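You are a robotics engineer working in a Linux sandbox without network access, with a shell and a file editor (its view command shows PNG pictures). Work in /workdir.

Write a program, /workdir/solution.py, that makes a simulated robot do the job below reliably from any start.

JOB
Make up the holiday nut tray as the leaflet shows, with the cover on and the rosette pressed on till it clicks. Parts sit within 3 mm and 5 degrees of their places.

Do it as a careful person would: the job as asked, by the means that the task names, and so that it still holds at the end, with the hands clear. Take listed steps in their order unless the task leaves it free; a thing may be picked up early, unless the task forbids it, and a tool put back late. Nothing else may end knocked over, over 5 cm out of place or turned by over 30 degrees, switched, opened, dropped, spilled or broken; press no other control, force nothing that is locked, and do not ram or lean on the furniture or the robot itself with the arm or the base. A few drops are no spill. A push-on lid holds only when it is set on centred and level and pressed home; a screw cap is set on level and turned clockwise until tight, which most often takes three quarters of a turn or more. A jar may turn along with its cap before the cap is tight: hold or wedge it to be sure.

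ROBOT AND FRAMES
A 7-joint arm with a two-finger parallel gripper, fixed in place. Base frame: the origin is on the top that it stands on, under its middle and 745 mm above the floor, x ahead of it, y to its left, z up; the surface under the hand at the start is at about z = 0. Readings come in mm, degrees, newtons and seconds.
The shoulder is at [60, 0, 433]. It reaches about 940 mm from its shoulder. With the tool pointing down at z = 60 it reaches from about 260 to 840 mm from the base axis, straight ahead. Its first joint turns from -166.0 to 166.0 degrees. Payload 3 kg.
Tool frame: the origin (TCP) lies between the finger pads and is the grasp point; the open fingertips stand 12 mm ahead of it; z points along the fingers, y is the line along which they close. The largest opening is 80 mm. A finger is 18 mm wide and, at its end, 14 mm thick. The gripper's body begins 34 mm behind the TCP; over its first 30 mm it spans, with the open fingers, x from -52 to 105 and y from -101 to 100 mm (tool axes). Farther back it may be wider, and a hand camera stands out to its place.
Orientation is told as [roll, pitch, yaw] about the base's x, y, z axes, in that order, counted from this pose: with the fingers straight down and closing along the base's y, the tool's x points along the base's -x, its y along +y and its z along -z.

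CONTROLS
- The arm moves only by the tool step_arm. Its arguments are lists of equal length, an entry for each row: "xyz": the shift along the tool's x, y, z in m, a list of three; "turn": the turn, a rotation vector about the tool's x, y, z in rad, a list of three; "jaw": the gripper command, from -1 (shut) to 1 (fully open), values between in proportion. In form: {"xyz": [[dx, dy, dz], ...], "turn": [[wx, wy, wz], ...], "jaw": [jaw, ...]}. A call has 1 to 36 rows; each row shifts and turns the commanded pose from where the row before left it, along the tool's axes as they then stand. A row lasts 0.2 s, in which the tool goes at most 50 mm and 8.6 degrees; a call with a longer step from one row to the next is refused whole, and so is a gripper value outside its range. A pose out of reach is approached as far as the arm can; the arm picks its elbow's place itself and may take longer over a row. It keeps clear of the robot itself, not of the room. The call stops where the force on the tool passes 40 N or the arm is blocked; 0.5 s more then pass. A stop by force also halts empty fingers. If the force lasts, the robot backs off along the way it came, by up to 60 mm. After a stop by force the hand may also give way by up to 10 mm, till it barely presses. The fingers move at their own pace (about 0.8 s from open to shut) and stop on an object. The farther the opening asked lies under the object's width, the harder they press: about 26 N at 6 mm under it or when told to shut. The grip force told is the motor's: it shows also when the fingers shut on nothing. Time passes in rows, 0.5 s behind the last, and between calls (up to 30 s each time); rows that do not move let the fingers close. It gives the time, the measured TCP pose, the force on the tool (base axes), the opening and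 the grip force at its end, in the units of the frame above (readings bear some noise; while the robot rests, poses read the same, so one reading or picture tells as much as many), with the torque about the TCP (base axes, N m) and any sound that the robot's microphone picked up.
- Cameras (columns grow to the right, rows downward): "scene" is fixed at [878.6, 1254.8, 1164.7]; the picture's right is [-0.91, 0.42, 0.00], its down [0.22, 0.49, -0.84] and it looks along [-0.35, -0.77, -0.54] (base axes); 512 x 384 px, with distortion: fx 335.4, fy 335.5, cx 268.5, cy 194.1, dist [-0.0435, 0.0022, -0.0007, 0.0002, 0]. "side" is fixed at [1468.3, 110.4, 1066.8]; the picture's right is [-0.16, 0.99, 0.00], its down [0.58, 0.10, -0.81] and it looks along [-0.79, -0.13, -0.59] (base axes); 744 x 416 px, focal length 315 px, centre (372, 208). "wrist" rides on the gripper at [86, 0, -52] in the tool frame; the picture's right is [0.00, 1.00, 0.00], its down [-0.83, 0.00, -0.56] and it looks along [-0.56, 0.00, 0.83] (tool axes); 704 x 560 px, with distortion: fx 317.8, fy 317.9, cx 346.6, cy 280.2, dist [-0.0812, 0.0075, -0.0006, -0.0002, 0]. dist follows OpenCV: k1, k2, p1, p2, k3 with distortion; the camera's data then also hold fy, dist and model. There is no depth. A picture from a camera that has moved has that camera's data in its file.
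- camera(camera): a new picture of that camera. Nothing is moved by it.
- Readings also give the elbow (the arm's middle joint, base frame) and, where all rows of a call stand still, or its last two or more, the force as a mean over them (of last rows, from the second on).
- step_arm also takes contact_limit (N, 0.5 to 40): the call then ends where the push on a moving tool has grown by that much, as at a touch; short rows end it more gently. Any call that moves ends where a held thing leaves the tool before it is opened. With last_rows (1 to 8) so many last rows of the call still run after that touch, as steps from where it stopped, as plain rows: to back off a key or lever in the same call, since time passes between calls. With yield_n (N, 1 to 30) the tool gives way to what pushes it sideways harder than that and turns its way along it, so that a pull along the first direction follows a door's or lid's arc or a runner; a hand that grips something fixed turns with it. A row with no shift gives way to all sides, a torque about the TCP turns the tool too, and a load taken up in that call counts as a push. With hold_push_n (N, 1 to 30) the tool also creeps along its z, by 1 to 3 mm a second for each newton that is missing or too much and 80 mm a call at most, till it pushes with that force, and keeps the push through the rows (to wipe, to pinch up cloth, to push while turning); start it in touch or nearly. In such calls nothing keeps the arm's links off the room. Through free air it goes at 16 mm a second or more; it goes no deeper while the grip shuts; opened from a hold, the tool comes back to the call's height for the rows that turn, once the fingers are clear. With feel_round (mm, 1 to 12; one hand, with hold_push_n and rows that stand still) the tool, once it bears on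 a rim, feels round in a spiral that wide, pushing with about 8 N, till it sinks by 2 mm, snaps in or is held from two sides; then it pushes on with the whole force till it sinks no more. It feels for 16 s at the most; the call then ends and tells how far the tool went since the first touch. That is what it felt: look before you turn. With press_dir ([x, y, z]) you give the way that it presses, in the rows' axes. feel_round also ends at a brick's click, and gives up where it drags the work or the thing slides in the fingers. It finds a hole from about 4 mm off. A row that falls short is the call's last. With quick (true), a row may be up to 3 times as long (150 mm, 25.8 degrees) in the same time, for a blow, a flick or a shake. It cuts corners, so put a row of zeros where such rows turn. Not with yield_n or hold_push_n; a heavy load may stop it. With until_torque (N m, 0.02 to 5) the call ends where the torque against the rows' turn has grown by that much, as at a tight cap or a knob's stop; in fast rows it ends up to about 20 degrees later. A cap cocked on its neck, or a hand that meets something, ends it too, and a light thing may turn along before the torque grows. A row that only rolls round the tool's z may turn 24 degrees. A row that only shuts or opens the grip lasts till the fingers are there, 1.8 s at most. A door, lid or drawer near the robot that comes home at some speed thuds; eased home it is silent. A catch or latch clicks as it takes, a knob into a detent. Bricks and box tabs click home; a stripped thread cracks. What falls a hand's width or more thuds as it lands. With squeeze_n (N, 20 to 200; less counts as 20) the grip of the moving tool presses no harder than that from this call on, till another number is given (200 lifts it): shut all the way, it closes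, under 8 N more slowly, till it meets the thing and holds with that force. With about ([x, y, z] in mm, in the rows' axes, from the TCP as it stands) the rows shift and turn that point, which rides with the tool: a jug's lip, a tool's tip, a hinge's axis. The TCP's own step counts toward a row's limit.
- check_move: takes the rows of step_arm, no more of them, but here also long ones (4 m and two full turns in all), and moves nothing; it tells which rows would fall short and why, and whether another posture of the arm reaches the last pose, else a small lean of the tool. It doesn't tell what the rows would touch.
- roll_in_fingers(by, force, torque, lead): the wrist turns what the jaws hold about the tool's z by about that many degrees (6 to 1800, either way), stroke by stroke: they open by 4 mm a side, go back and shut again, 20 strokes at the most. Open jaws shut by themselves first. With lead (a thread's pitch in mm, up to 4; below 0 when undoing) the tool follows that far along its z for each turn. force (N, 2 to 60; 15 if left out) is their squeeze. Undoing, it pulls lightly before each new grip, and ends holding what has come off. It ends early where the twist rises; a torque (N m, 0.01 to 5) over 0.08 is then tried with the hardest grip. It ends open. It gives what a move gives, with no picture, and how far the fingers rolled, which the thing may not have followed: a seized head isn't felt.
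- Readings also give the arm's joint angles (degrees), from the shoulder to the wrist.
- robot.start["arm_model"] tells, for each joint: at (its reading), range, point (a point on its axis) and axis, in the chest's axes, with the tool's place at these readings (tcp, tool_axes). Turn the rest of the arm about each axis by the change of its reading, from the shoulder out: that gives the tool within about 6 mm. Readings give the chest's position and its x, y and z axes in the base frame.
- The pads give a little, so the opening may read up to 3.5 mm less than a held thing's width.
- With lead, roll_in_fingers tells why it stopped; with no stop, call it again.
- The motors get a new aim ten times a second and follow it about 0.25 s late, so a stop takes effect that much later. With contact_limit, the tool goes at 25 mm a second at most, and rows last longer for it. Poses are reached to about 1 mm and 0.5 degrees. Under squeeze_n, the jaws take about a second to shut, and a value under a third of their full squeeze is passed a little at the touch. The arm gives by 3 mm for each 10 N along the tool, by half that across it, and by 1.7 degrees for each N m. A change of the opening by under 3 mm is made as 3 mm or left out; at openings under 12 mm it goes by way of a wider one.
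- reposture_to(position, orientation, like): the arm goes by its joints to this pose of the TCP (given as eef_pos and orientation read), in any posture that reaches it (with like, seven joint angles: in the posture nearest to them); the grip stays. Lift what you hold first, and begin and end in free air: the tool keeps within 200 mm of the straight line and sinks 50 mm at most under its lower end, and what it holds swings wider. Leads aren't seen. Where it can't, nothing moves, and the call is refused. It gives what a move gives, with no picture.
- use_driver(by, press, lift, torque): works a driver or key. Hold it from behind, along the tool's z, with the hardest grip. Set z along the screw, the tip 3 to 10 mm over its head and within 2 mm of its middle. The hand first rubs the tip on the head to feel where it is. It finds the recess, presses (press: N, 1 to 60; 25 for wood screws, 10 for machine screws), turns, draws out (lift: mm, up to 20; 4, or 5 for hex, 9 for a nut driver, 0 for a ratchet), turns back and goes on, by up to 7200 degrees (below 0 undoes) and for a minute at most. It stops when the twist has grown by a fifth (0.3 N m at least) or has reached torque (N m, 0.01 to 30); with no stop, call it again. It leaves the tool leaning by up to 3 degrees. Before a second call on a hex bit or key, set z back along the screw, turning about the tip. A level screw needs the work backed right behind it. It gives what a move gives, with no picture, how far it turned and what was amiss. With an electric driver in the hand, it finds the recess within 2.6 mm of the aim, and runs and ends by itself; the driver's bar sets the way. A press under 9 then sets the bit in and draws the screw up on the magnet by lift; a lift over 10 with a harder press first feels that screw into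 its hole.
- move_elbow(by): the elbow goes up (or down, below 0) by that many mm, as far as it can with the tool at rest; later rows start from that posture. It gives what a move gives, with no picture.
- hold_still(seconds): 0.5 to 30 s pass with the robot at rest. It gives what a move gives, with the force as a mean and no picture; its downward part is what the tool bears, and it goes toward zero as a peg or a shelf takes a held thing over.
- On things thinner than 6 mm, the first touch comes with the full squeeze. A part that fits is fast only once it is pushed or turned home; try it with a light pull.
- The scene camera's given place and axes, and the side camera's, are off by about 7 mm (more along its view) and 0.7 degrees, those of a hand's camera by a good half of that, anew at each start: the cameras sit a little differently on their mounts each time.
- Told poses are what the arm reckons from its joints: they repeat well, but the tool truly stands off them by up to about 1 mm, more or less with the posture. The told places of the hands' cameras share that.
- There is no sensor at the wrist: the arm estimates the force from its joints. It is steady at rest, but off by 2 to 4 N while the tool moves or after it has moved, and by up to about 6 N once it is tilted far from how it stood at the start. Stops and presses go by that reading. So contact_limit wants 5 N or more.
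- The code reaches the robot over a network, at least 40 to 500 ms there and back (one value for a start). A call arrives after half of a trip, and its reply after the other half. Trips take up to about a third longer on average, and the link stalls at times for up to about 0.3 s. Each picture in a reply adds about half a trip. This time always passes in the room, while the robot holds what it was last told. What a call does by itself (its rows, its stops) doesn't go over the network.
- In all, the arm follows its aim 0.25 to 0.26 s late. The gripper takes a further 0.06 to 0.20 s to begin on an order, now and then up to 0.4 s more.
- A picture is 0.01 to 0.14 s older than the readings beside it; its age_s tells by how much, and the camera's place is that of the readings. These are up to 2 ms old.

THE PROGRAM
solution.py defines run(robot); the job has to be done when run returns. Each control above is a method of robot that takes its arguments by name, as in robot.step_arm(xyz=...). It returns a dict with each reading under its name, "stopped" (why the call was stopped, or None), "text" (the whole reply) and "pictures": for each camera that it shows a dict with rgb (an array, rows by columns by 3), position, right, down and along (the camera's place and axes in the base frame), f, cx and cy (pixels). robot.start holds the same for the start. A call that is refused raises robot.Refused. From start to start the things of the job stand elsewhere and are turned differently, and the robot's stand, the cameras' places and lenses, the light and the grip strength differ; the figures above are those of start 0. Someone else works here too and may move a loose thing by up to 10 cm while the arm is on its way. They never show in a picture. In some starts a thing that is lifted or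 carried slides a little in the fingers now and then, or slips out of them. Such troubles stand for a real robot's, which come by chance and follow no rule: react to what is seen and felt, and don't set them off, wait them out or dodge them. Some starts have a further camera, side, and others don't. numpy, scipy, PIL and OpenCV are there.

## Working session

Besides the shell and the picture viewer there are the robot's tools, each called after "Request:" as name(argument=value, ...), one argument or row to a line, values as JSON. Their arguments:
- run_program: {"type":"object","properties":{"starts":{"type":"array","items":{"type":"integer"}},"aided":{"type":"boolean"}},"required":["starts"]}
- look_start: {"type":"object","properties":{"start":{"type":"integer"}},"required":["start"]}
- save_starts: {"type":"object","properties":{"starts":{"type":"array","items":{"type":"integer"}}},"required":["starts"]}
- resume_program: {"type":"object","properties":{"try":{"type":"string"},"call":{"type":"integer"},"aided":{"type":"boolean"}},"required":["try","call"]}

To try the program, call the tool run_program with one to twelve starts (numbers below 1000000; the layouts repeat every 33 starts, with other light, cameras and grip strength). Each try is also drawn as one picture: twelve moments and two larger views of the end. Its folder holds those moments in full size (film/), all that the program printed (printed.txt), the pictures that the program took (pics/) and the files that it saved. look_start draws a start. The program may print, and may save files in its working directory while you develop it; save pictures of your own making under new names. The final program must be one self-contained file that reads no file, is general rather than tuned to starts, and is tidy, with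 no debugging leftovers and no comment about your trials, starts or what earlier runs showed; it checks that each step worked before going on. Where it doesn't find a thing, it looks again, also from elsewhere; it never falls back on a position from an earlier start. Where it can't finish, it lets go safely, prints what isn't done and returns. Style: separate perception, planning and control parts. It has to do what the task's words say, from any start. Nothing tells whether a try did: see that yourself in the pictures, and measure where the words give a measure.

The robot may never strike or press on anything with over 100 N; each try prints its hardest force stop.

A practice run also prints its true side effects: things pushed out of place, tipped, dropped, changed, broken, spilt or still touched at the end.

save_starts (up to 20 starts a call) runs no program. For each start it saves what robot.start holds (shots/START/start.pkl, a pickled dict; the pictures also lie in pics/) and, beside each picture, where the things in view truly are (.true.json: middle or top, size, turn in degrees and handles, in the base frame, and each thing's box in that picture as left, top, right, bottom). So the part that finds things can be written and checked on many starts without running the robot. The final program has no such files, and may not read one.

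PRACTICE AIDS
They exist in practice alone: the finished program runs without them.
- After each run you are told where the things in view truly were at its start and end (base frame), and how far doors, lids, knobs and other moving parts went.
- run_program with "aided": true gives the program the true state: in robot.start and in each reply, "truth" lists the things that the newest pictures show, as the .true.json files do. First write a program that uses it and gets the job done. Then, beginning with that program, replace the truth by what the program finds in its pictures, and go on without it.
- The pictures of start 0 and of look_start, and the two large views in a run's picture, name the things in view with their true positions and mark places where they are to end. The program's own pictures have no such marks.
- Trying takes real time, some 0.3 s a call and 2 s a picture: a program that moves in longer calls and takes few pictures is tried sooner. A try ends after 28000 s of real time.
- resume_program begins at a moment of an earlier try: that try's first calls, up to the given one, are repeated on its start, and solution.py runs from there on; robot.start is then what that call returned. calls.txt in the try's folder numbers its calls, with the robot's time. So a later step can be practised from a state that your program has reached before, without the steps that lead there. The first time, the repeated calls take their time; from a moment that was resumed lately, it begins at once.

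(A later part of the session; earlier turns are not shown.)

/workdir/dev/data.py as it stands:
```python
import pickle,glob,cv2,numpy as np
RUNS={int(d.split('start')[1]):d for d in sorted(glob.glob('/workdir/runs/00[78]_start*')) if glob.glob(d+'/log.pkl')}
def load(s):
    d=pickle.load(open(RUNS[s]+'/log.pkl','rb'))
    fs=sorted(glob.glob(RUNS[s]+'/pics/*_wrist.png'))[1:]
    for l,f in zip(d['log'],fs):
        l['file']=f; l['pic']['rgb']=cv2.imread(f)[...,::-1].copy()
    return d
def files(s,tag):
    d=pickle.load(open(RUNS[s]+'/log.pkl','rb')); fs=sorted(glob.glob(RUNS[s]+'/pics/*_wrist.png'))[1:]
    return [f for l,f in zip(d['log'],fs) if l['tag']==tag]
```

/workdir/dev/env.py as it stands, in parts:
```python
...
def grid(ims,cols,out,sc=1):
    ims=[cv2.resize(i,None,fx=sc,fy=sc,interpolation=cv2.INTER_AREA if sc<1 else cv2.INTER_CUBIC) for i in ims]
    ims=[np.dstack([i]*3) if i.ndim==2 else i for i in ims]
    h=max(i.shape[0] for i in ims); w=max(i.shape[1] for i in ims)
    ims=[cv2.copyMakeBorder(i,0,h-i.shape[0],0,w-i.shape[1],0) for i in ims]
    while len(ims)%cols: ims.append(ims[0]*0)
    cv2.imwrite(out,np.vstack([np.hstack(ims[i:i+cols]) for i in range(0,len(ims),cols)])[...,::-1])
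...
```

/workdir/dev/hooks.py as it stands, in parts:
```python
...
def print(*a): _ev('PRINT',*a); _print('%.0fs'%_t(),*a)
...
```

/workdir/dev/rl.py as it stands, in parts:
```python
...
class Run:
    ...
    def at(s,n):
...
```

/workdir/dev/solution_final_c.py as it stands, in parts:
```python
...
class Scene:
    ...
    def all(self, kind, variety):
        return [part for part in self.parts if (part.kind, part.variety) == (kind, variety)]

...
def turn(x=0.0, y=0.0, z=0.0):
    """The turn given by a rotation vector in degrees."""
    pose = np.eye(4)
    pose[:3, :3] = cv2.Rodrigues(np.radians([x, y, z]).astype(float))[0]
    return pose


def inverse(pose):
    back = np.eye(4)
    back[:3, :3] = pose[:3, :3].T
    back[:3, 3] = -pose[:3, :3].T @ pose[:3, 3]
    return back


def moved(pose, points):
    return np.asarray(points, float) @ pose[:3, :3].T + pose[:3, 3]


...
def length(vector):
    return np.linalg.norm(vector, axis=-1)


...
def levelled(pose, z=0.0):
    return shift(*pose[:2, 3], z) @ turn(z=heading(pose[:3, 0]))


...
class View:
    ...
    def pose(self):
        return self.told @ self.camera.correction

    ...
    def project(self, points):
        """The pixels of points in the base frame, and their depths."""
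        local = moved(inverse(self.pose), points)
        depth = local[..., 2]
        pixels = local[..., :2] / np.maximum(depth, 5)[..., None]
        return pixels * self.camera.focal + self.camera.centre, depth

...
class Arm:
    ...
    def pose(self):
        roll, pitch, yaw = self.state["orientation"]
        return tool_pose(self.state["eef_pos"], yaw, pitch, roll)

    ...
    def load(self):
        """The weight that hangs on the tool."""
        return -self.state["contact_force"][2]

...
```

```bash
cd /workdir && cat dev/rl.py; cat dev/resume.py; cat dev/orth.py | head -40; cat dev/ed.py; ls shots | tr '\n' ' '; python3 -c "
import json;print(json.dumps(json.load(open('shots/27/pics/000_scene.true.json')))[:1800])" 2>&1 | head -20
```

```text
from env import *
class Run:
    def __init__(s,name):
        s.dir=sorted(glob.glob(f'/workdir/runs/*{name}'))[-1]; s.log=pickle.load(open(s.dir+'/log.pkl','rb')); s.cam=None
        s.v={v['n']:v for v in s.log['views']}
    def file(s,n): return sorted(glob.glob(s.dir+'/pics/*_wrist.png'),key=lambda f:int(f.split('/')[-1].split('_')[0]))[1:][list(s.v).index(n)]
    def at(s,n):
        r=s.v[n]; pic=dict(r['pic'],rgb=cv2.imread(s.file(n))[...,::-1].copy())
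        if s.cam is None:
            s.cam=Camera(pic,r['pose']); s.cam.seat,s.cam.cast,s.cam.correction,s.cam.calibrated=s.log['seat'],s.log['cast'],s.log['correction'],True
        sc=Scene(); sc.leaflet=r['leaflet']; sc.held=None; sc.free_spots=list(r.get('spots') or [])
        for k,v,pose,placed,held in r['parts']:
            p=Part(k,v,pose.copy()); p.placed=placed; sc.parts.append(p)
            if k=='tray': sc.tray=p
            if held: sc.held=p
        r0=next((r for r in s.v.values() if sum(p[0]=='divider' for p in r['parts'])==4),None); sc.racks=[levelled(p[2],BOARD_TOP) for p in r0['parts'] if p[0]=='divider'] if r0 else []
        return View(s.cam,pic,r['gap']),sc,Eyes(s.cam,sc)
    def truth(s,n): return truth_parts(s.v[n]['truth'] or [])
    def calls(s,a,b):
        for n,name,kw,r in s.log['calls']:
            if a<=n<=b: print(n,r['time'],kw.get('xyz'),{k:v for k,v in kw.items() if k not in('xyz','turn','jaw')},r['eef_pos'],r['orientation'],'F',r['contact_force'],'T',r['ft_torque'],'gap',r['finger_gap'],(r['stopped'] or '')[:60],r.get('heard') or '')
def nearest(sc,kind,point): return min((p for p in sc.parts if p.kind==kind),key=lambda p:length(p.middle-point))
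"""python3 dev/resume.py RUN N [dropped]: dev solution that goes on from picture #N of that run"""
import sys,pickle,base64,glob,os
d=sorted(glob.glob(f'/workdir/runs/*{sys.argv[1]}'))[-1]; n=int(sys.argv[2]); L=pickle.load(open(d+'/log.pkl','rb'))
v=[v for v in L['views'] if v['n']==n][0]; first=[w for w in L['views'] if len(w['parts'])>10][0]
S=dict(v={k:v.get(k) for k in('parts','leaflet','spots','hold','came_by','fitted','opening','gap','pose')},cam=[L[k] for k in('seat','cast','correction')],first=first['parts'],n=n,extra=' '.join(sys.argv[3:]))
code='''
import base64 as _b64
_RS=_pk.loads(_b64.b64decode(%r))
def _resume(s):
    v=_RS['v']; _S['n']=_RS['n']; s.camera.seat,s.camera.cast,s.camera.correction=_RS['cam']; s.camera.calibrated=True; sc=s.scene; sc.leaflet=v['leaflet']
    s.arm.opening=v['opening'] if v['opening'] is not None else v['gap']
    for k,va,pose,placed,held in v['parts']:
        p=Part(k,va,pose); p.placed=placed; sc.parts.append(p)
        if k=='tray': sc.tray=p
        if held: s.held=s.taken=p; s.hold=inverse(v['pose'])@pose; s.arm.opening=0; s.came_by=v['came_by'] or [pose]
    sc.free_spots=v['spots'] if v['spots'] is not None else [f[2][:3,3] for f,p in zip(_RS['first'],sc.parts) if p.kind=='cup' and length(f[2][:3,3]-p.pose[:3,3])>50]
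    for i,st in enumerate(s.steps):
        for p in sc.all(st.kind,st.variety):
            if length(p.pose[:3,3]-s.seat(st)[:3,3])<4: p.placed=True; s.fitted[i]=p
    todo=[i for i in range(15) if i not in s.fitted]; env=dict(globals(),s=s,sc=sc,todo=todo); exec(_RS['extra'],env)
    for i in env['todo']:
        if s.steps[i].kind=='cover' and s.held is None: s.right_rosette()
        s.carry_out(i)
Job.do_all=_resume
'''%base64.b64encode(pickle.dumps(S))
os.system('/workdir/mk'); open('/workdir/solution.py','a').write(code); print(os.path.basename(d),n)
import sys; sys.path.insert(0,'dev')
from cam import *
import pickle
C=pickle.load(open('dev/cams0.pkl','rb'))
def grid(im,xr,yr,res,step=5,g=0.7):
    im=(255*(im/255.)**g).astype(np.uint8)[...,::-1].copy()
    for x in np.arange(np.ceil(xr[0]/step)*step,xr[1],step):
        X=int(round((x-xr[0])/res)); cv2.line(im,(X,0),(X,8),(0,255,255)); cv2.putText(im,'%d'%x,(X-8,20),0,0.35,(0,255,255))
        for y in np.arange(np.ceil(yr[0]/step)*step,yr[1],step):
            Y=int(round((yr[1]-y)/res)); cv2.circle(im,(X,Y),1,(255,255,0),-1)
    for y in np.arange(np.ceil(yr[0]/step)*step,yr[1],step):
        Y=int(round((yr[1]-y)/res)); cv2.putText(im,'%d'%y,(0,Y+4),0,0.35,(0,255,255))
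    return im
def view(k,o,ex,ey,xr,yr,res,step=5):
    im=grid(ortho(C[k],o,ex,ey,xr,yr,res),xr,yr,res,step); cv2.putText(im,k,(30,im.shape[0]-5),0,0.5,(255,255,255)); return im
def ax(a): a=np.radians(a); return np.array([np.cos(a),np.sin(a),0]),np.array([-np.sin(a),np.cos(a),0])
def sub(f,a,b):
    f='/workdir/src/'+f; s=open(f).read(); assert s.count(a)==1,(f,s.count(a),a[:60]); open(f,'w').write(s.replace(a,b,1))
def cut(f,start,end,new):
    f='/workdir/src/'+f; s=open(f).read(); i=s.index(start); j=s.index(end,i) if end else len(s); open(f,'w').write(s[:i]+new+s[j:])
H,V,D,E,P,C,J='00_head.py 10_vision.py 20_detect.py 25_eyes.py 30_planning.py 40_control.py 50_job.py'.split()
0 1 10 11 12 13 14 15 16 17 18 19 2 20 21 22 23 24 25 26 27 28 29 3 30 31 32 4 5 6 7 8 9 {"time_s": 0.0, "things": [{"name": "marble tray", "centre": [435.0, 55.0, 18.0], "size": [222.0, 201.0, 36.0], "yaw": -136.0, "tilt": 0, "foot_top_z": [0.0, 36.0], "box": [160, 225, 223, 259]}, {"name": "long divider", "centre": [605.0, 159.0, 19.0], "size": [199.0, 3.0, 22.0], "yaw": -45.0, "tilt": 0, "foot_top_z": [8.0, 30.0], "box": [140, 244, 166, 261]}, {"name": "short divider", "centre": [381.0, -115.0, 19.0], "size": [178.0, 3.0, 22.0], "yaw": -45.0, "tilt": 0, "foot_top_z": [8.0, 30.0], "box": [194, 219, 217, 232]}, {"name": "long divider", "centre": [578.0, 132.0, 19.0], "size": [199.0, 3.0, 22.0], "yaw": -45.0, "tilt": 0, "foot_top_z": [8.0, 30.0], "box": [147, 241, 173, 258]}, {"name": "short divider", "centre": [354.0, -142.0, 19.0], "size": [178.0, 3.0, 22.0], "yaw": -45.0, "tilt": 0, "foot_top_z": [8.0, 30.0], "box": [199, 218, 223, 230]}, {"name": "hazelnut cup", "centre": [711.0, 265.0, 27.0], "size": [48.0, 48.0, 38.0], "yaw": -135.0, "tilt": 0, "foot_top_z": [8.0, 46.0], "box": [115, 257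, 127, 270]}, {"name": "chickpea cup", "centre": [651.0, 328.0, 27.0], "size": [48.0, 48.0, 38.0], "yaw": 30.0, "tilt": 0, "foot_top_z": [8.0, 46.0], "box": [125, 264, 138, 277]}, {"name": "pistachio cup", "centre": [715.0, 148.0, 27.0], "size": [48.0, 48.0, 38.0], "yaw": -135.0, "tilt": 0, "foot_top_z": [8.0, 46.0], "box": [122, 244, 133, 257]}, {"name": "raisin cup", "centre": [595.0, 268.0, 27.0], "size": [48.0, 48.0, 38.0], "yaw": -135.0, "tilt": 0, "foot_top_z": [8.0, 46.0], "box": [142, 256, 154, 269]}, {"name": "turkish delight cup", "centre": [851.0, 277.0, 27.0], "size": [48.0, 48.0, 38.0], "yaw": -151.0, "tilt": 0, "foot_top_z": [8.0, 46.0], "box": [80, 259, 93, 273]}, {"name": "raisin cup", "centre": [760.0, 200.0, 27.0], "size": [48.0, 48.0, 38.0], "yaw": -
```

```bash
cd /workdir && cat dev/env.py; python3 - <<'EOF'
import json,numpy as np,glob
for s in range(33):
    T={}
    for f in glob.glob(f'shots/{s}/pics/000_*.true.json'):
        for t in json.load(open(f))['things']: T[(t['name'],tuple(t['centre']))]=t
    T=list(T.values())
    tr=[t for t in T if t['name']=='marble tray'][0]
    out=[]
    for v in('long','short'):
        D=[t for t in T if t['name']==v+' divider']
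        D.sort(key=lambda t:np.linalg.norm(np.subtract(t['centre'],tr['centre'])[:2]))
        if not D: continue
        d=D[0]; a=np.radians(d['yaw']); R=np.array([[np.cos(a),-np.sin(a)],[np.sin(a),np.cos(a)]])
        l=(np.array(tr['centre'][:2])-d['centre'][:2])@R
        out.append('%s yaw %4d tray at along %4d across %4d rel yaw %3d'%(v,d['yaw'],l[0],l[1],(tr['yaw']-d['yaw'])%180-90))
    print(s,tr['centre'][:2],' | '.join(out))
EOF
```

```text
import sys,glob,time,os; sys.path[:0]=['/workdir/dev','/workdir']
import data, pickle
for _f in sorted(glob.glob('/workdir/src/*.py')): exec(compile(open(_f).read(),_f,'exec'))
np.set_printoptions(precision=2,suppress=True,linewidth=170)
COL={'hazelnut':'red','chickpea':'blue','pistachio':'green','raisin':'white','turkish':'purple'}
def truth_parts(T):
    parts=[]
    for t in T:
        n=t['name']; k=n.split()[-1]
        if k not in ('tray','divider','cup','cover','rosette'): continue
        v=COL[n.split()[0]] if k=='cup' else n.split()[0] if k=='divider' else ''
        p=Part(k,v,np.eye(4)); c=t['centre']; p.pose=shift(c[0],c[1],c[2]-p.height/2)@turn(z=t['yaw']); p.tilt=t['tilt']; parts.append(p)
    return parts
def load_start(s,cal=True):
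    d=data.load(s); st=pickle.load(open(f'/workdir/shots/{s}/start.pkl','rb'))
    r,p,y=st['orientation']
    cam=Camera(st['pictures']['wrist'],tool_pose(st['eef_pos'],y,p,r))
    views=[]
    for l in d['log']:
        v=View(cam,l['pic'],l['gap']); v.tag=l['tag']; v.file=l['file']; views.append(v)
    if cal and os.path.exists('/workdir/dev/cal.pkl'):
        cam.correction=pickle.load(open('/workdir/dev/cal.pkl','rb'))[s]; cam.calibrated=True
    return cam,views,truth_parts(d['truth'])
def grid(ims,cols,out,sc=1):
    ims=[cv2.resize(i,None,fx=sc,fy=sc,interpolation=cv2.INTER_AREA if sc<1 else cv2.INTER_CUBIC) for i in ims]
    ims=[np.dstack([i]*3) if i.ndim==2 else i for i in ims]
    h=max(i.shape[0] for i in ims); w=max(i.shape[1] for i in ims)
    ims=[cv2.copyMakeBorder(i,0,h-i.shape[0],0,w-i.shape[1],0) for i in ims]
    while len(ims)%cols: ims.append(ims[0]*0)
    cv2.imwrite(out,np.vstack([np.hstack(ims[i:i+cols]) for i in range(0,len(ims),cols)])[...,::-1])
def overlay(view,found,zoom=3,size=None,gain=1.0,text=''):
    P=np.vstack([m.pixels for m in found]); c=(P.min(0)+P.max(0))/2
    size=size or int((P.max(0)-P.min(0)).max()+24)
    if zoom>20: zoom=zoom/size
    o=c-size/2
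    M=np.array([[zoom,0,-o[0]*zoom],[0,zoom,-o[1]*zoom]])
    im=cv2.warpAffine(np.clip(view.rgb*gain,0,255).astype(np.uint8),M,(int(size*zoom),)*2,flags=cv2.INTER_CUBIC)
    for m in found:
        for p,h in zip(m.pixels,m.hits()):
            cv2.circle(im,tuple(np.round((p-o)*zoom*16).astype(int)),20,(0,255,255) if h>0.5 else (255,0,255),-1,cv2.LINE_AA,4)
    cv2.putText(im,text,(3,13),0,0.45,(255,255,255),1)
    return im
0 [460.0, 94.0] long yaw  -45 tray at along   -7 across -159 rel yaw  -2 | short yaw  -45 tray at along  -41 across  153 rel yaw  -2
1 [387.0, -271.0] long yaw  -90 tray at along    4 across -165 rel yaw   0 | short yaw  -90 tray at along  -29 across  149 rel yaw   0
2 [297.0, -57.0] long yaw    0 tray at along  -19 across -159 rel yaw -78 | short yaw    0 tray at along  -54 across  155 rel yaw -78
3 [500.0, 56.0] long yaw  -45 tray at along   -2 across -159 rel yaw  -2 | short yaw  -45 tray at along  -36 across  155 rel yaw  -2
4 [471.0, 17.0] long yaw  -45 tray at along    5 across -156 rel yaw   0 | short yaw  -45 tray at along  -29 across  156 rel yaw   0
5 [488.0, 23.0] long yaw  -45 tray at along   13 across -140 rel yaw   0 | short yaw  -45 tray at along  -21 across  173 rel yaw   0
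6 [468.0, 10.0] long yaw  -45 tray at along    8 across -164 rel yaw   2 | short yaw  -45 tray at along  -26 across  149 rel yaw   2
7 [325.0, -62.0] long yaw    0 tray at along    9 across -164 rel yaw  88 | short yaw    0 tray at along  -26 across  150 rel yaw  88
8 [464.0, 46.0] long yaw  -45 tray at along  -19 across -141 rel yaw  87 | short yaw  -45 tray at along  -55 across  172 rel yaw  87
9 [438.0, 107.0] long yaw  -45 tray at along  -31 across -166 rel yaw  -2 | short yaw  -45 tray at along  -66 across  147 rel yaw  -2
10 [496.0, 10.0] long yaw  -45 tray at along   28 across -144 rel yaw   0 | short yaw  -45 tray at along   -7 across  169 rel yaw   0
11 [455.0, 22.0] long yaw  -45 tray at along   -9 across -164 rel yaw   0 | short yaw  -45 tray at along  -44 across  149 rel yaw   0
12 [481.0, 24.0] long yaw  -45 tray at along    7 across -144 rel yaw   0 | short yaw  -45 tray at along  -27 across  168 rel yaw   0
13 [471.0, 17.0] long yaw  -45 tray at along    5 across -156 rel yaw   0 | short yaw  -45 tray at along  -29 across  156 rel yaw   0
14 [234.0, -185.0] long yaw  -45 tray at along  -19 across -166 rel yaw  -1 | short yaw  -45 tray at along  -54 across  146 rel yaw  -1
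15 [435.0, 44.0] long yaw  -45 tray at along  -38 across -163 rel yaw   2 | short yaw  -45 tray at along  -74 across  150 rel yaw   2
16 [485.0, 16.0] long yaw  -45 tray at along   16 across -147 rel yaw   1 | short yaw  -45 tray at along  -19 across  166 rel yaw   1
17 [438.0, 51.0] long yaw  -45 tray at along  -41 across -156 rel yaw  79 | short yaw  -45 tray at along  -77 across  157 rel yaw  79
18 [446.0, 53.0] long yaw  -45 tray at along  -37 across -149 rel yaw  -2 | short yaw  -45 tray at along  -72 across  164 rel yaw  -2
19 [253.0, -174.0] long yaw  -45 tray at along  -14 across -145 rel yaw   1 | short yaw  -45 tray at along  -48 across  167 rel yaw   1
20 [450.0, 40.0] long yaw  -45 tray at along  -25 across -155 rel yaw  -7 | short yaw  -45 tray at along  -60 across  158 rel yaw  -7
21 [448.0, 47.0] long yaw  -45 tray at along  -31 across -152 rel yaw  -1 | short yaw  -45 tray at along  -67 across  161 rel yaw  -1
22 [441.0, 47.0] long yaw  -45 tray at along  -36 across -156 rel yaw  78 | short yaw  -45 tray at along  -72 across  156 rel yaw  78
23 [471.0, 17.0] long yaw  -45 tray at along    5 across -156 rel yaw   0 | short yaw  -45 tray at along  -29 across  156 rel yaw   0
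24 [468.0, 85.0] long yaw  -45 tray at along    4 across -160 rel yaw   2 | short yaw  -45 tray at along  -30 across  153 rel yaw   2
25 [286.0, 41.0] long yaw    0 tray at along  -30 across -161 rel yaw  -4 | short yaw    0 tray at along  -65 across  153 rel yaw  -4
26 [474.0, 15.0] long yaw  -45 tray at along    9 across -156 rel yaw  -2 | short yaw  -45 tray at along  -26 across  157 rel yaw  -2
27 [435.0, 55.0] long yaw  -45 tray at along  -46 across -155 rel yaw  -1 | short yaw  -45 tray at along  -82 across  158 rel yaw  -1
28 [447.0, 36.0] long yaw  -45 tray at along  -24 across -160 rel yaw  -2 | short yaw  -45 tray at along  -60 across  153 rel yaw  -2
29 [462.0, 36.0] long yaw  -45 tray at along  -14 across -149 rel yaw -87 | short yaw  -45 tray at along  -49 across  164 rel yaw -87
30 [472.0, 84.0] long yaw  -45 tray at along    8 across -158 rel yaw   1 | short yaw  -45 tray at along  -26 across  154 rel yaw   1
31 [339.0, -302.0] long yaw  -90 tray at along  -14 across -163 rel yaw  -3 | short yaw  -90 tray at along  -48 across  151 rel yaw  -3
32 [387.0, -290.0] long yaw  -90 tray at along   23 across -165 rel yaw   0 | short yaw  -90 tray at along  -10 across  149 rel yaw   0
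```

```bash
cd /workdir && W=170 ./ev 034_start60 60 290 | grep -av "  fit\|check " | cut -c1-170 | head -60; echo; W=170 ./ev 034_start25 480 820 | grep -av "  fit\|check " | cut -c1-170 | head -50
```

```text
 72.7 #47 fit long divider q0.75 [0.98,0.67,0.62] shown1.00 moved [-0.5,0.8,1.1,1.4,0.2,0] err[0.7,0.1,0] tilt 0.0/0 dyaw -0.0
 72.7 #48 plan long divider cost-149 [564,17,25,-62,0,0] -> [389,4,31,40,0,0] 16
 82.8 #53 INJECT drop row 1 15
 86.5 #54 PRINT Setback: the long divider slipped out of the fingers.
 100.9 #64 recognise long divider True 3 [591.6,143.6,13.4] err[-0.4,-0.4,3.4] tilt 75.9/90 dyaw -0.4
 100.9 #65 ASIDE tilt76->90 long divider cost45 [551,15,26,-60,-1,0] -> [543,15,26,-60,0,14] 44
 107.6 #68 fit long divider q0.57 [0.89,0,0.83] shown0.96 moved [0.7,2.5,-0.2,0,0,2.4] err[0.7,-0.3,5.8] tilt 75.9/90 dyaw 0.2
 107.6 #69 ASIDE tilt76->90 long divider cost46 [551,15,28,-60,-3,0] -> [543,15,26,-60,0,14] 44
 110.6 #71 stop row 13: contact [592,145.3,42.1] F [1.7,0.5,-0.6] gap 44.2
 115.3 #72 PRINT Setback: the fingers met something on the way to the long divider.
 117.0 #74 ASIDE tilt76->90 long divider cost53 [551,15,28,120,3,0] -> [543,15,26,120,0,-14] 44
 124.3 #77 fit long divider q0.79 [0.93,0.83,0.62] shown0.96 moved [-1.1,-1.5,-0.1,0,0,-0.6] err[-0.2,0.2,4.2] tilt 75.9/90 dyaw 0.1
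 124.3 #78 ASIDE tilt76->90 long divider cost45 [551,15,27,120,3,0] -> [543,15,26,120,0,-14] 44
 140.1 #83 PRINT Setback: the fingers did not close on the long divider.
 142.5 #85 ASIDE tilt76->90 long divider cost47 [546,16,26,119,3,0] -> [538,16,26,119,0,-14] 44
 144.7 #88 fit long divider q0.43 [0.6,0.71,0] shown1.00 moved [-0.8,8.2,-0.1,0,0,-0.7] err[-2.6,0.5,12.1] tilt 75.9/90 dyaw -0.1
 144.7 #88 recognise long divider False 1 [591.8,144.2,14.2] err[-3.2,-1.8,4.2] tilt 75.9/90 dyaw 0.1
 144.7 #88 PRINT The long divider is not where it was; looking for it.
 155.3 #97 recognise long divider True 3 [595,145.4,9.8] err[0,-0.6,-0.2] tilt 91.8/90 dyaw 0.2
 159.5 #99 POSTURE True [-14,0,29,125,-16,0,11] [-15,0,30,125,-17,0,11]
 162.2 #100 POSTURE True [16,20,0,75,0,85,-6] [15,20,1,75,0,85,-6]
 162.2 #100 PRINT Setback: no way was found to take the long divider.
 163.0 #102 plan long divider cost-122 [530,15,23,-60,0,4] -> [389,4,31,40,0,0] 24
 166.6 #105 fit long divider q0.68 [0.71,0.67,0.65] shown0.71 moved [-1,-4.4,1.6,3.5,0.4,0.5] err[0.9,-0.4,0] tilt 0.1/0 dyaw 0.5
 166.6 #106 plan long divider cost-132 [535,15,25,-60,0,0] -> [389,4,31,40,0,0] 24
 176.7 #111 INJECT drop row 4 15
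 180.4 #112 PRINT Setback: the long divider slipped out of the fingers.
 194.8 #122 recognise long divider True 3 [562,118.4,8.2] err[0,-0.6,1.2] tilt 121.2/107 dyaw -0.0
 200.1 #124 POSTURE True [-31,0,35,125,-3,0,1] [-28,0,32,125,-1,0,0]
 202.8 #125 POSTURE True [4,20,0,75,0,85,-2] [3,20,2,75,-1,85,-1]
 202.8 #125 PRINT Setback: no way was found to take the long divider.
 219.1 #135 recognise long divider True 3 [595.2,145.7,10.1] err[0.2,-0.3,0.1] tilt 92.5/90 dyaw 0.1
 219.1 #135 PRINT Setback: no way was found to take the long divider.
 221.8 #137 ASIDE tilt93->90 long divider cost98 [570,13,23,-57,0,0] -> [593,14,26,-59,0,-3] 29
 225.9 #140 fit long divider q0.95 [0.96,0.93,0] shown0.64 moved [0.7,-0.3,-0.2,0,0,-0.1] err[0.8,-0.6,-0.1] tilt 92.5/90 dyaw 0.1
 225.9 #141 ASIDE tilt92->90 long divider cost96 [571,13,22,-57,0,0] -> [593,14,26,-59,0,-2] 29
 234.4 #144 stop row 6: contact [616.6,125.1,20.6] F [3.1,1.2,1.1] gap 28.9
 241.2 #150 stop row 21: contact [616.2,125.2,20.7] F [2.2,0.2,2.4] gap 21.1
 249.4 #153 ASIDE tilt93->90 long divider cost94 [571,13,23,-57,1,0] -> [593,14,26,-59,0,-3] 29
 251.4 #156 fit long divider q0.95 [0.96,0.93,0] shown0.64 moved [-1,-0.5,0.1,0,-0.1,0.4] err[0.1,0.3,-0.1] tilt 92.6/90 dyaw 0.2
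 251.4 #157 ASIDE tilt93->90 long divider cost93 [570,13,22,-57,0,0] -> [593,14,26,-59,0,-3] 29
 259.8 #160 stop row 5: contact [616.5,125.5,20.5] F [2.2,-1.1,1.3] gap 28.2
 271.1 #168 stop row 10: contact [634.6,145.6,28.4] F [1.8,0.2,0.3] gap 21.1
 276.2 #171 stop row 7: contact [632.7,143.5,23.6] F [1.6,0.2,-0.2] gap 30.9
 286.2 #176 PRINT Stopping: the long divider could not be put in its place.
 288.5 #178 PRINT Not done: long divider,long divider,short divider,short divider,red cup,blue cup,green cup,white cup,purple cup,white cup,green cup,blue cup,red cup,cov
 288.5 #178 JUDGE BAD worst 475.6 long divider 125.6,long divider 144.4,short divider 207.2,short divider 151.1,red cup 284.5,blue cup 258.9,green cup 341.7,white cup 207

 486.4 #253 INJECT drop row 5 11
 489.7 #254 PRINT Setback: the short divider slipped out of the fingers.
 508.8 #264 recognise short divider True 3 [354.3,-22.9,48.8] err[-0.7,0.1,1.8] tilt 0.4/0 dyaw 0.0
 516.3 #266 POSTURE True [-122,0,128,125,-32,0,23] [-115,0,121,125,-32,0,22]
 520.8 #267 POSTURE True [6,20,0,75,0,85,-10] [5,20,1,75,0,85,-9]
 520.8 #268 plan short divider cost-50 [295,-4,55,2,0,0] -> [272,15,31,-19,0,0] 24
 525.4 #271 fit short divider q0.90 [0.9] shown1.00 moved [0.2,-0.3,0,0,0,0] err[-0.5,-0.1,1.8] tilt 0.4/0 dyaw 0.1
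 525.4 #272 plan short divider cost-51 [295,-4,55,3,0,0] -> [272,15,31,-19,0,0] 24
 536.8 #279 hand short divider q0.60 [0.81,0.33,0.67] slid [0.4,0.3,-0.2,0,0,0] doubt [0.1,0.1,0.5,0.1,0.1,0] err[-0.4,-0.1,1.5] tilt 0.1/1 dyaw 0.4 gap 2.6
 536.8 #279 fit tray q0.88 [0.88] shown0.67 moved [-0.1,0.4,0.6,0,0,-0.1] err[0,0.3,0.4] tilt 0.0/0 dyaw 0.2
 554.6 #284 stop row 9: contact [323.8,71.3,32.9] F [0.4,0.2,-1.7] gap 2.6
 564.4 #289 fit tray q0.99 [0.99] shown0.93 moved [0.2,-1,-0.5,0,0,0] err[-1,0.1,-0.1] tilt 0.0/0 dyaw 0.2
 564.4 #289 SITS short divider 0.3 q0.95 [0.95] shown0.80 [0,0,-0.1,0,0.2,0] err[-1.9,0,-0.3] tilt 0.2/0 dyaw 0.2
 564.4 #290 plan short divider cost-132 [312,-21,25,21,0,0] -> [258,2,31,-5,0,0] 24
 569.3 #293 fit short divider q0.77 [0.98,0.67,0.67] shown1.00 moved [0.4,0.4,0.1,0,-0.2,0] err[0,0.1,0] tilt 0.0/0 dyaw 0.0
 569.3 #293 fit rosette q0.00 [0] shown0.00 moved [0,0,0.8,-0.1,1.6,0] err[0.1,-0.7,0] tilt 0.0/0
 569.3 #294 plan short divider cost-133 [312,-21,25,21,0,0] -> [258,2,31,-5,0,0] 24
 580.4 #299 INJECT drop row 2 8
 583.1 #300 PRINT Setback: the short divider slipped out of the fingers.
 601.1 #310 recognise short divider True 3 [346,-73.6,26.6] err[-1,-0.6,1.6] tilt 0.6/0 dyaw 0.0
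 608.5 #312 POSTURE True [-51,0,55,125,11,0,-8] [-45,0,49,125,10,0,-8]
 611.5 #313 POSTURE True [4,20,0,75,0,85,3] [4,20,1,75,0,85,2]
 616.1 #317 fit tray q0.97 [0.97] shown0.48 moved [-0.2,1.4,0.4,0,0,0] err[0.4,0.2,0.3] tilt 0.0/0 dyaw 0.1
 632.1 #323 fit tray q0.97 [0.97] shown0.46 moved [1.2,-1.2,-0.1,0,0,-0.1] err[0.1,-0.3,0.2] tilt 0.0/0 dyaw 0.1
 632.1 #323 PRINT Setback: no way was found to take the short divider.
 649.7 #333 recognise short divider True 3 [358.9,-73.4,28.2] err[-1.1,-0.4,3.2] tilt 3.2/0 dyaw 0.3
 649.7 #333 PRINT Setback: no way was found to take the short divider.
 656.9 #336 POSTURE True [-56,0,48,125,26,0,-18] [-52,0,44,125,24,0,-17]
 659.9 #337 POSTURE True [-8,20,0,75,0,85,8] [-8,20,1,75,0,85,8]
 676.1 #346 recognise short divider True 3 [359.4,-74.3,28.5] err[-0.6,-1.3,3.5] tilt 1.6/0 dyaw 0.4
 676.1 #346 PRINT Setback: no way was found to take the short divider.
 683.8 #349 POSTURE True [-40,0,30,125,12,0,-8] [-37,0,26,125,12,0,-8]
 686.8 #350 POSTURE True [-10,20,0,75,0,85,4] [-10,20,0,75,0,85,4]
 702.9 #359 recognise short divider True 3 [359.1,-74.2,27] err[-0.9,-1.2,2] tilt 1.4/0 dyaw 0.4
 702.9 #359 PRINT Setback: no way was found to take the short divider.
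 710.4 #362 POSTURE True [-41,0,30,125,12,0,-9] [-37,0,26,125,12,0,-8]
 713.4 #363 POSTURE True [-11,20,0,75,0,85,4] [-11,20,0,75,0,85,4]
 729.6 #372 recognise short divider True 3 [358.9,-74.2,27.5] err[-1.1,-1.2,2.5] tilt 1.5/0 dyaw 0.4
 729.6 #372 PRINT Setback: no way was found to take the short divider.
 737.0 #375 POSTURE True [-40,0,30,125,12,0,-9] [-37,0,26,125,12,0,-9]
 740.0 #376 POSTURE True [-11,20,0,75,0,85,3] [-13,20,2,75,-1,85,4]
 756.3 #385 recognise short divider True 3 [359.4,-74.1,28.7] err[-0.6,-1.1,3.7] tilt 0.9/0 dyaw 0.4
 756.3 #385 PRINT Setback: no way was found to take the short divider.
 763.9 #388 POSTURE True [-42,0,31,125,14,0,-9] [-38,0,28,125,12,0,-8]
 766.9 #389 POSTURE True [-10,20,0,75,0,85,4] [-11,20,1,75,0,85,4]
 783.0 #398 recognise short divider True 3 [359,-74.1,27.2] err[-1,-1.1,2.2] tilt 1.8/0 dyaw 0.4
 783.0 #398 PRINT Setback: no way was found to take the short divider.
 791.1 #401 POSTURE True [-41,0,30,125,12,0,-9] [-37,0,27,125,13,0,-9]
 794.1 #402 POSTURE True [-10,20,0,75,0,85,3] [-13,20,3,75,-1,85,4]
 810.4 #411 recognise short divider True 3 [358.9,-74,27] err[-1.1,-1,2] tilt 1.3/0 dyaw 0.4
```

```bash
cd /workdir/dev && cat > t_board.py <<'EOF'
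from rl import *
ims=[]
for name_ in ('045_start248','045_start232'):
    R=Run(name_); ns=list(R.v)
    n0=next(n for n in ns if len(R.v[n]['parts'])>10)
    _,sc,_=R.at(n0)
    views=[R.at(n)[0] for n in ns if n<=n0]
    for var in ('long','short'):
        d=min(sc.all('divider',var),key=lambda p:length(p.middle-sc.tray.middle)); rack=levelled(d.pose,8)
        if (sc.tray.middle-rack[:3,3])@rack[:3,1]>0: rack=rack@turn(z=180)
        res=0.5; xs=np.arange(-190,190,res); ys=np.arange(110,-70,-res); X,Y=np.meshgrid(xs,ys)
        P=moved(rack,np.c_[X.ravel(),Y.ravel(),np.zeros(X.size)])
        def score(v):
            c=v.pose[:3,3]; px=v.project(moved(rack,[[0,0,0],[150,0,0],[-150,0,0]]))
            ok=np.all((px>5)&(px<[699,420])); return (not ok)*1000+abs((inverse(rack)@v.pose)[1,3]-20)
        v=min(views,key=score); px=v.project(P).astype(np.float32)
        im=cv2.remap(v.rgb,px[:,0].reshape(X.shape),px[:,1].reshape(X.shape),cv2.INTER_LINEAR)
        im=np.clip(im*1.3,0,255).astype(np.uint8)
        for x in range(-180,181,20):
            u=int((x+190)/res); cv2.line(im,(u,0),(u,12),(0,255,255)); cv2.putText(im,str(x),(u-12,24),0,0.35,(0,255,255))
            for y in range(-60,101,20): cv2.circle(im,(u,int((110-y)/res)),1,(255,0,255),-1)
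        for y in range(-60,101,20): cv2.putText(im,str(y),(0,int((110-y)/res)+4),0,0.35,(0,255,255))
        cv2.putText(im,name_+var+' leaflet x %.0f'%(inverse(rack)@sc.leaflet[0])[0,3],(40,350),0,0.5,(255,255,255))
        ims.append(im)
grid(ims,2,'/tmp/board.png')
EOF
python3 t_board.py
```

```text
Traceback (most recent call last):
  File "/workdir/dev/t_board.py", line 16, in <module>
    v=min(views,key=score); px=v.project(P).astype(np.float32)
  File "/workdir/dev/t_board.py", line 15, in score
    ok=np.all((px>5)&(px<[699,420])); return (not ok)*1000+abs((inverse(rack)@v.pose)[1,3]-20)
               ^^^^
TypeError: '>' not supported between instances of 'tuple' and 'int'
```

View /tmp/board.png

```text
The path /tmp/board.png does not exist. Please provide a valid path.
```

```bash
cd /workdir/dev && sed -i 's/\[-150,0,0\]\]))$/[-150,0,0]]))[0]/; s/v.project(P).astype/v.project(P)[0].astype/' t_board.py && python3 t_board.py
```

```text
(no output)
```

View /tmp/board.png

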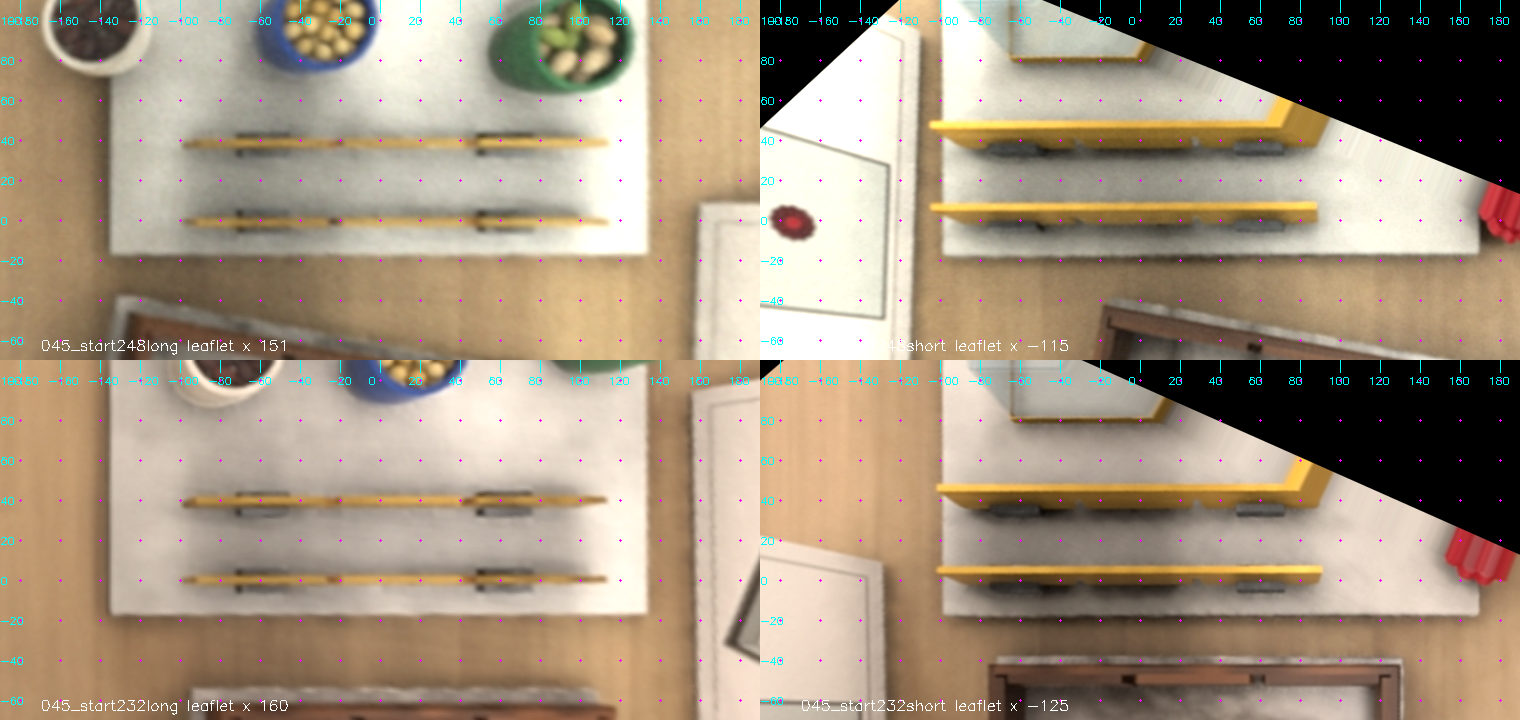

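```bash
cd /workdir && sed -n '/^class Eyes/,$p' src/25_eyes.py; sed -n '/^def loose_divider_fits/,/^def candidates/p' src/20_detect.py; grep -n "WORK_AREA =" src/*
```

```text
class Eyes:
    """Keeps the scene up to date from pictures of the wrist camera."""

    def __init__(self, camera, scene):
        self.camera, self.scene = camera, scene

    def sights(self, views, part):
        """The views, each with the pixels in which nothing hides this part, or the cover's knob."""
        points = moved(part.pose, part_blocks(part)[0]) if part.kind == "cover" else part_points(part)
        sights = []
        for view in views:
            covers = list(BASE_BLOCKS)
            for other in self.scene.parts:
                if other is not part:
                    back = inverse(other.pose)
                    eye, local = moved(back, view.pose[:3, 3]), moved(back, points)
                    covers += [moved(other.pose, block) for block in part_blocks(other)
                               if hides(block, eye, local)]
            sights.append((view, view.clear(covers)))
        return sights

    def fit(self, part, views, slack=6):
        sights = self.sights(views, part)
        if part.kind == "tray":
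            cups = [other for other in self.scene.parts if other.kind == "cup" and other.placed]
            if len(cups) < 9:
                return fit_part(part, levelled(part.pose), sights, slack)
            return fit_part(part, levelled(part.pose), [(view, view.clear()) for view in views], slack,
                            shape=full_tray_looks(part, cups))
        if part.placed and part.kind == "cover":
            return fit_part(part, levelled(part.pose, TRAY_FLOOR), sights, slack, 0.1, 0.2,
                            looks(part.kind, part.variety, True))
        if part.kind == "divider":      # from above its height does not show
            pose = levelled(part.pose, BOARD_TOP) if part.is_racked else part.pose
            whole = fit_part(part, pose, sights, slack, 0.2, 0.3)
            if part.is_racked or part.has_fallen:
                return whole
            return fit_part(part, whole.pose, sights, 2, 0.2, 0.3, looks(part.kind, part.variety, True))
        fit = fit_part(part, part.pose, sights, slack)
        if part.kind == "rosette":
            fit = fit_part(part, right_way_up(fit.pose, sights), sights, 2)
        floor = min((0, BOARD_TOP, TRAY_FLOOR), key=lambda z: abs(z - fit.pose[2, 3]))
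        if part.is_round and tilt(fit.pose) < 10 and abs(floor - fit.pose[2, 3]) < 4:
            standing = fit_part(part, levelled(fit.pose, floor), sights, 4, 0.1, 0.3)
            if standing.quality > fit.quality - 0.08:
                return standing
        return fit

    def track(self, part, views, slack=6):
        """Refines a part's pose. False if the pictures do not show it there."""
        fit = self.fit(part, views, slack)
        in_sight = fit.shown > 0.2 or (fit.shown > 0.08 and fit.quality > 0.75 and max(fit.doubt[:2]) < 0.9)
        lined_up = part.is_racked and fit.scores[0] > 0.9      # a divider's ends may mirror the board
        if not ((is_good(part, fit) or lined_up) and in_sight):
            return False
        self.scene.move(part, fit.pose)
        return True

    def seat_error(self, part, seat, views):
        """How far the pictures show a part to be off its seat; infinite if it is nowhere near."""
        seat = seat if part.is_round else nearest_alike(seat, part.pose)
        sights = self.sights(views, part)
        least = 0.7 if part.kind == "divider" else 0.85 * GOOD_FIT[part.kind]
        for start in [np.eye(4)] + (CAUGHT_DIVIDER if part.kind == "divider" else []):
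            fit = Fit(looks(part.kind, part.variety, True), seat @ start, sights,
                      SEAT_SPREAD[part.kind], (5, 3.5, 2.5, 1.5, 0.5), PIVOT[part.kind])
            if fit.quality >= least and fit.shown >= 0.1:
                break
        else:
            return np.inf
        sunk = max(0.0, (seat - fit.pose)[2, 3])        # no part lies lower than its seat
        part.pose = shift(z=sunk) @ fit.pose
        if part.kind != "cup":
            points = box_corners(part_boxes(part))
            return length(moved(part.pose, points) - moved(seat, points)).max()
        if tilt(part.pose) > 4 or abs(part.pose[2, 3] - TRAY_FLOOR) > 2.5:
            return np.inf
        part.pose = levelled(part.pose @ shift(z=PIVOT["cup"]), TRAY_FLOOR)
        return length((part.pose - seat)[:2, 3])

    def is_free(self, part, middle):
        """Whether a part can be at this point: not within another one or behind the leaflet."""
        if self.scene.leaflet is not None:
            sheet, width = self.scene.leaflet
            along, behind, _ = moved(inverse(levelled(sheet)), middle)
            if abs(along) < width / 2 and behind > 0:
                return False
        for other in self.scene.parts:
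            if other is part or other.kind == "tray":
                continue
            if other.kind == "cover":
                distance = length(moved(other.pose, [0, 0, KNOB_TOP - 8]) - middle)
            else:
                distance = box_distance(part_boxes(other), moved(inverse(other.pose), [middle]))[0]
            if distance < (2 if part.kind == "divider" else 10) + 6 * (part.kind == other.kind):
                return False
        return True

    def take_stock(self, views):
        """Adds the missing parts that the pictures show. Gives the spots where one might be."""
        sights, doubtful = [(view, view.clear()) for view in views], []
        for kind, varieties in (("cup", ["red", "blue", "green", "purple"]), ("cup", ["white"]),
                                ("divider", DIVIDER_LENGTH), ("cover", [""]), ("rosette", [""])):
            missing = [variety for variety in varieties if (kind, variety) in self.scene.missing()]
            for variety, fit in candidates(kind, missing, sights, WORK_AREA) if missing and sights else []:
                part = Part(kind, variety, fit.pose)
                if (kind, variety) in self.scene.missing() and self.is_free(part, part.middle):
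                    if is_good(part, fit):
                        self.scene.parts.append(part)
                        self.scene.racks += [levelled(part.pose, BOARD_TOP)] * (kind == "divider")
                    else:
                        doubtful.append((fit.quality, part.middle))
        return [spot for quality, spot in sorted(doubtful, key=lambda pair: -pair[0]) if quality > 0.25]

    def recognise(self, part, views, area):
        """Looks in an area for a part that is no longer where it was."""
        sights = [(view, view.clear()) for view in views]
        if not sights:
            return False
        if part.kind == "tray":
            pose = find_tray(sights, area)
            if pose is not None:
                self.scene.move(part, nearest_alike(pose, part.pose))
            return pose is not None and self.track(part, views)

        def credible(fit):
            probes = [(x, 0, part.height / 2) for x in ((-70, 70) if part.kind == "divider" else (0,))]
            return (is_good(part, fit) and fit.shown > 0.3
                    and any(self.is_free(part, point) for point in moved(fit.pose, probes)))

        fits = [fit for floor in FLOORS[part.kind]
                for _, fit in candidates(part.kind, [part.variety], sights, area, floor) if credible(fit)]
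        if part.is_round and len(views) > 1 and all(fit.quality < 0.75 for fit in fits):
            fits += filter(credible, fallen_fits(part, sights, area, functools.partial(self.is_free, part)))
        if part.kind == "divider" and len(views) > 1:
            fits += filter(credible, loose_divider_fits(part, sights, area))
        if fits:
            pose = max(fits, key=lambda fit: fit.quality).pose
            pose = right_way_up(pose, sights) if part.kind == "rosette" else pose
            part.pose = pose if part.is_round else nearest_alike(pose, part.pose)
        return bool(fits)

    def check_neighbours(self, part, view):
        """Updates the loose parts next to this one that have left their places."""
        for other in self.scene.parts:
            if other is not part and not other.placed and other.is_round \
                    and length(other.middle - part.middle) < 160:
                fit = self.fit(other, [view])
                if fit.shown > 0.5 and fit.quality < 0.7 * GOOD_FIT[other.kind]:
                    self.recognise(other, [view], area_round(other.middle, 140))

    def in_hand(self, part, view):
        """The fit of the held part. It may have slid; that it has swung too takes clear evidence."""
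        sights, spread = [(view, view.clear(()))], np.array(HOLD_SPREAD[part.kind])
        pivot = moved(inverse(part.pose), view.tool[:3, 3])[2]

        def fitted(swung, spread, shape=looks(part.kind, part.variety)):
            start = view.tool @ turn(y=swung) @ inverse(view.tool) @ part.pose
            return Fit(shape, start, sights, spread, (7, 5, 3.5, 2.5, 1.5, 0.5), pivot)

        unswung = spread * [1, 1, 1, 1, 1 if part.kind == "cover" else 0.02, 1]
        slid = fitted(0, unswung)
        if part.kind == "divider":      # seen edge on, its swing does not show
            return max(slid, fitted(0, unswung, glancing_looks(part.variety)), key=lambda fit: fit.scores[0])
        if slid.quality > 0.8:
            return slid
        swung = max((fitted(angle, spread) for angle in (0, 12, -12, 25, -25)), key=lambda fit: fit.quality)
        return swung if swung.quality > max(0.65, slid.quality + 0.15) else slid


def nearest_alike(pose, other):
    """The pose or its half turn, whichever is turned more like the other."""
    return pose if pose[:3, 0] @ other[:3, 0] > 0 else pose @ turn(z=180)
def loose_divider_fits(divider, sights, area):
    """Fits of a divider that may stand or lie anywhere, also across other things."""
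    fits = []
    for z in (8, 26, 44):
        mosaic = Mosaic(sights, area, z, 3, ["gold"])
        spots = mosaic.peaks("gold", strip_pattern, 96, range(0, 180, 3), 0.2, 8)
        for spot, roll in itertools.product(spots, (0, 90)):
            near = showing(sights, spot[:3, 3], 60)
            start = spot @ shift(z=z) @ turn(x=roll) @ shift(z=-DIVIDER_HEIGHT / 2)
            variety, fit = divider_fit(start, near, loose=True)
            if variety == divider.variety and fit.shown > 1:
                fit.pose = notched(fit.pose, variety, near)
                fits.append(fit)
    return fits


def candidates(kind, varieties, sights, area, floor=BOARD_TOP):
src/25_eyes.py:5:WORK_AREA = ((-250, -750), (1050, 750))
```

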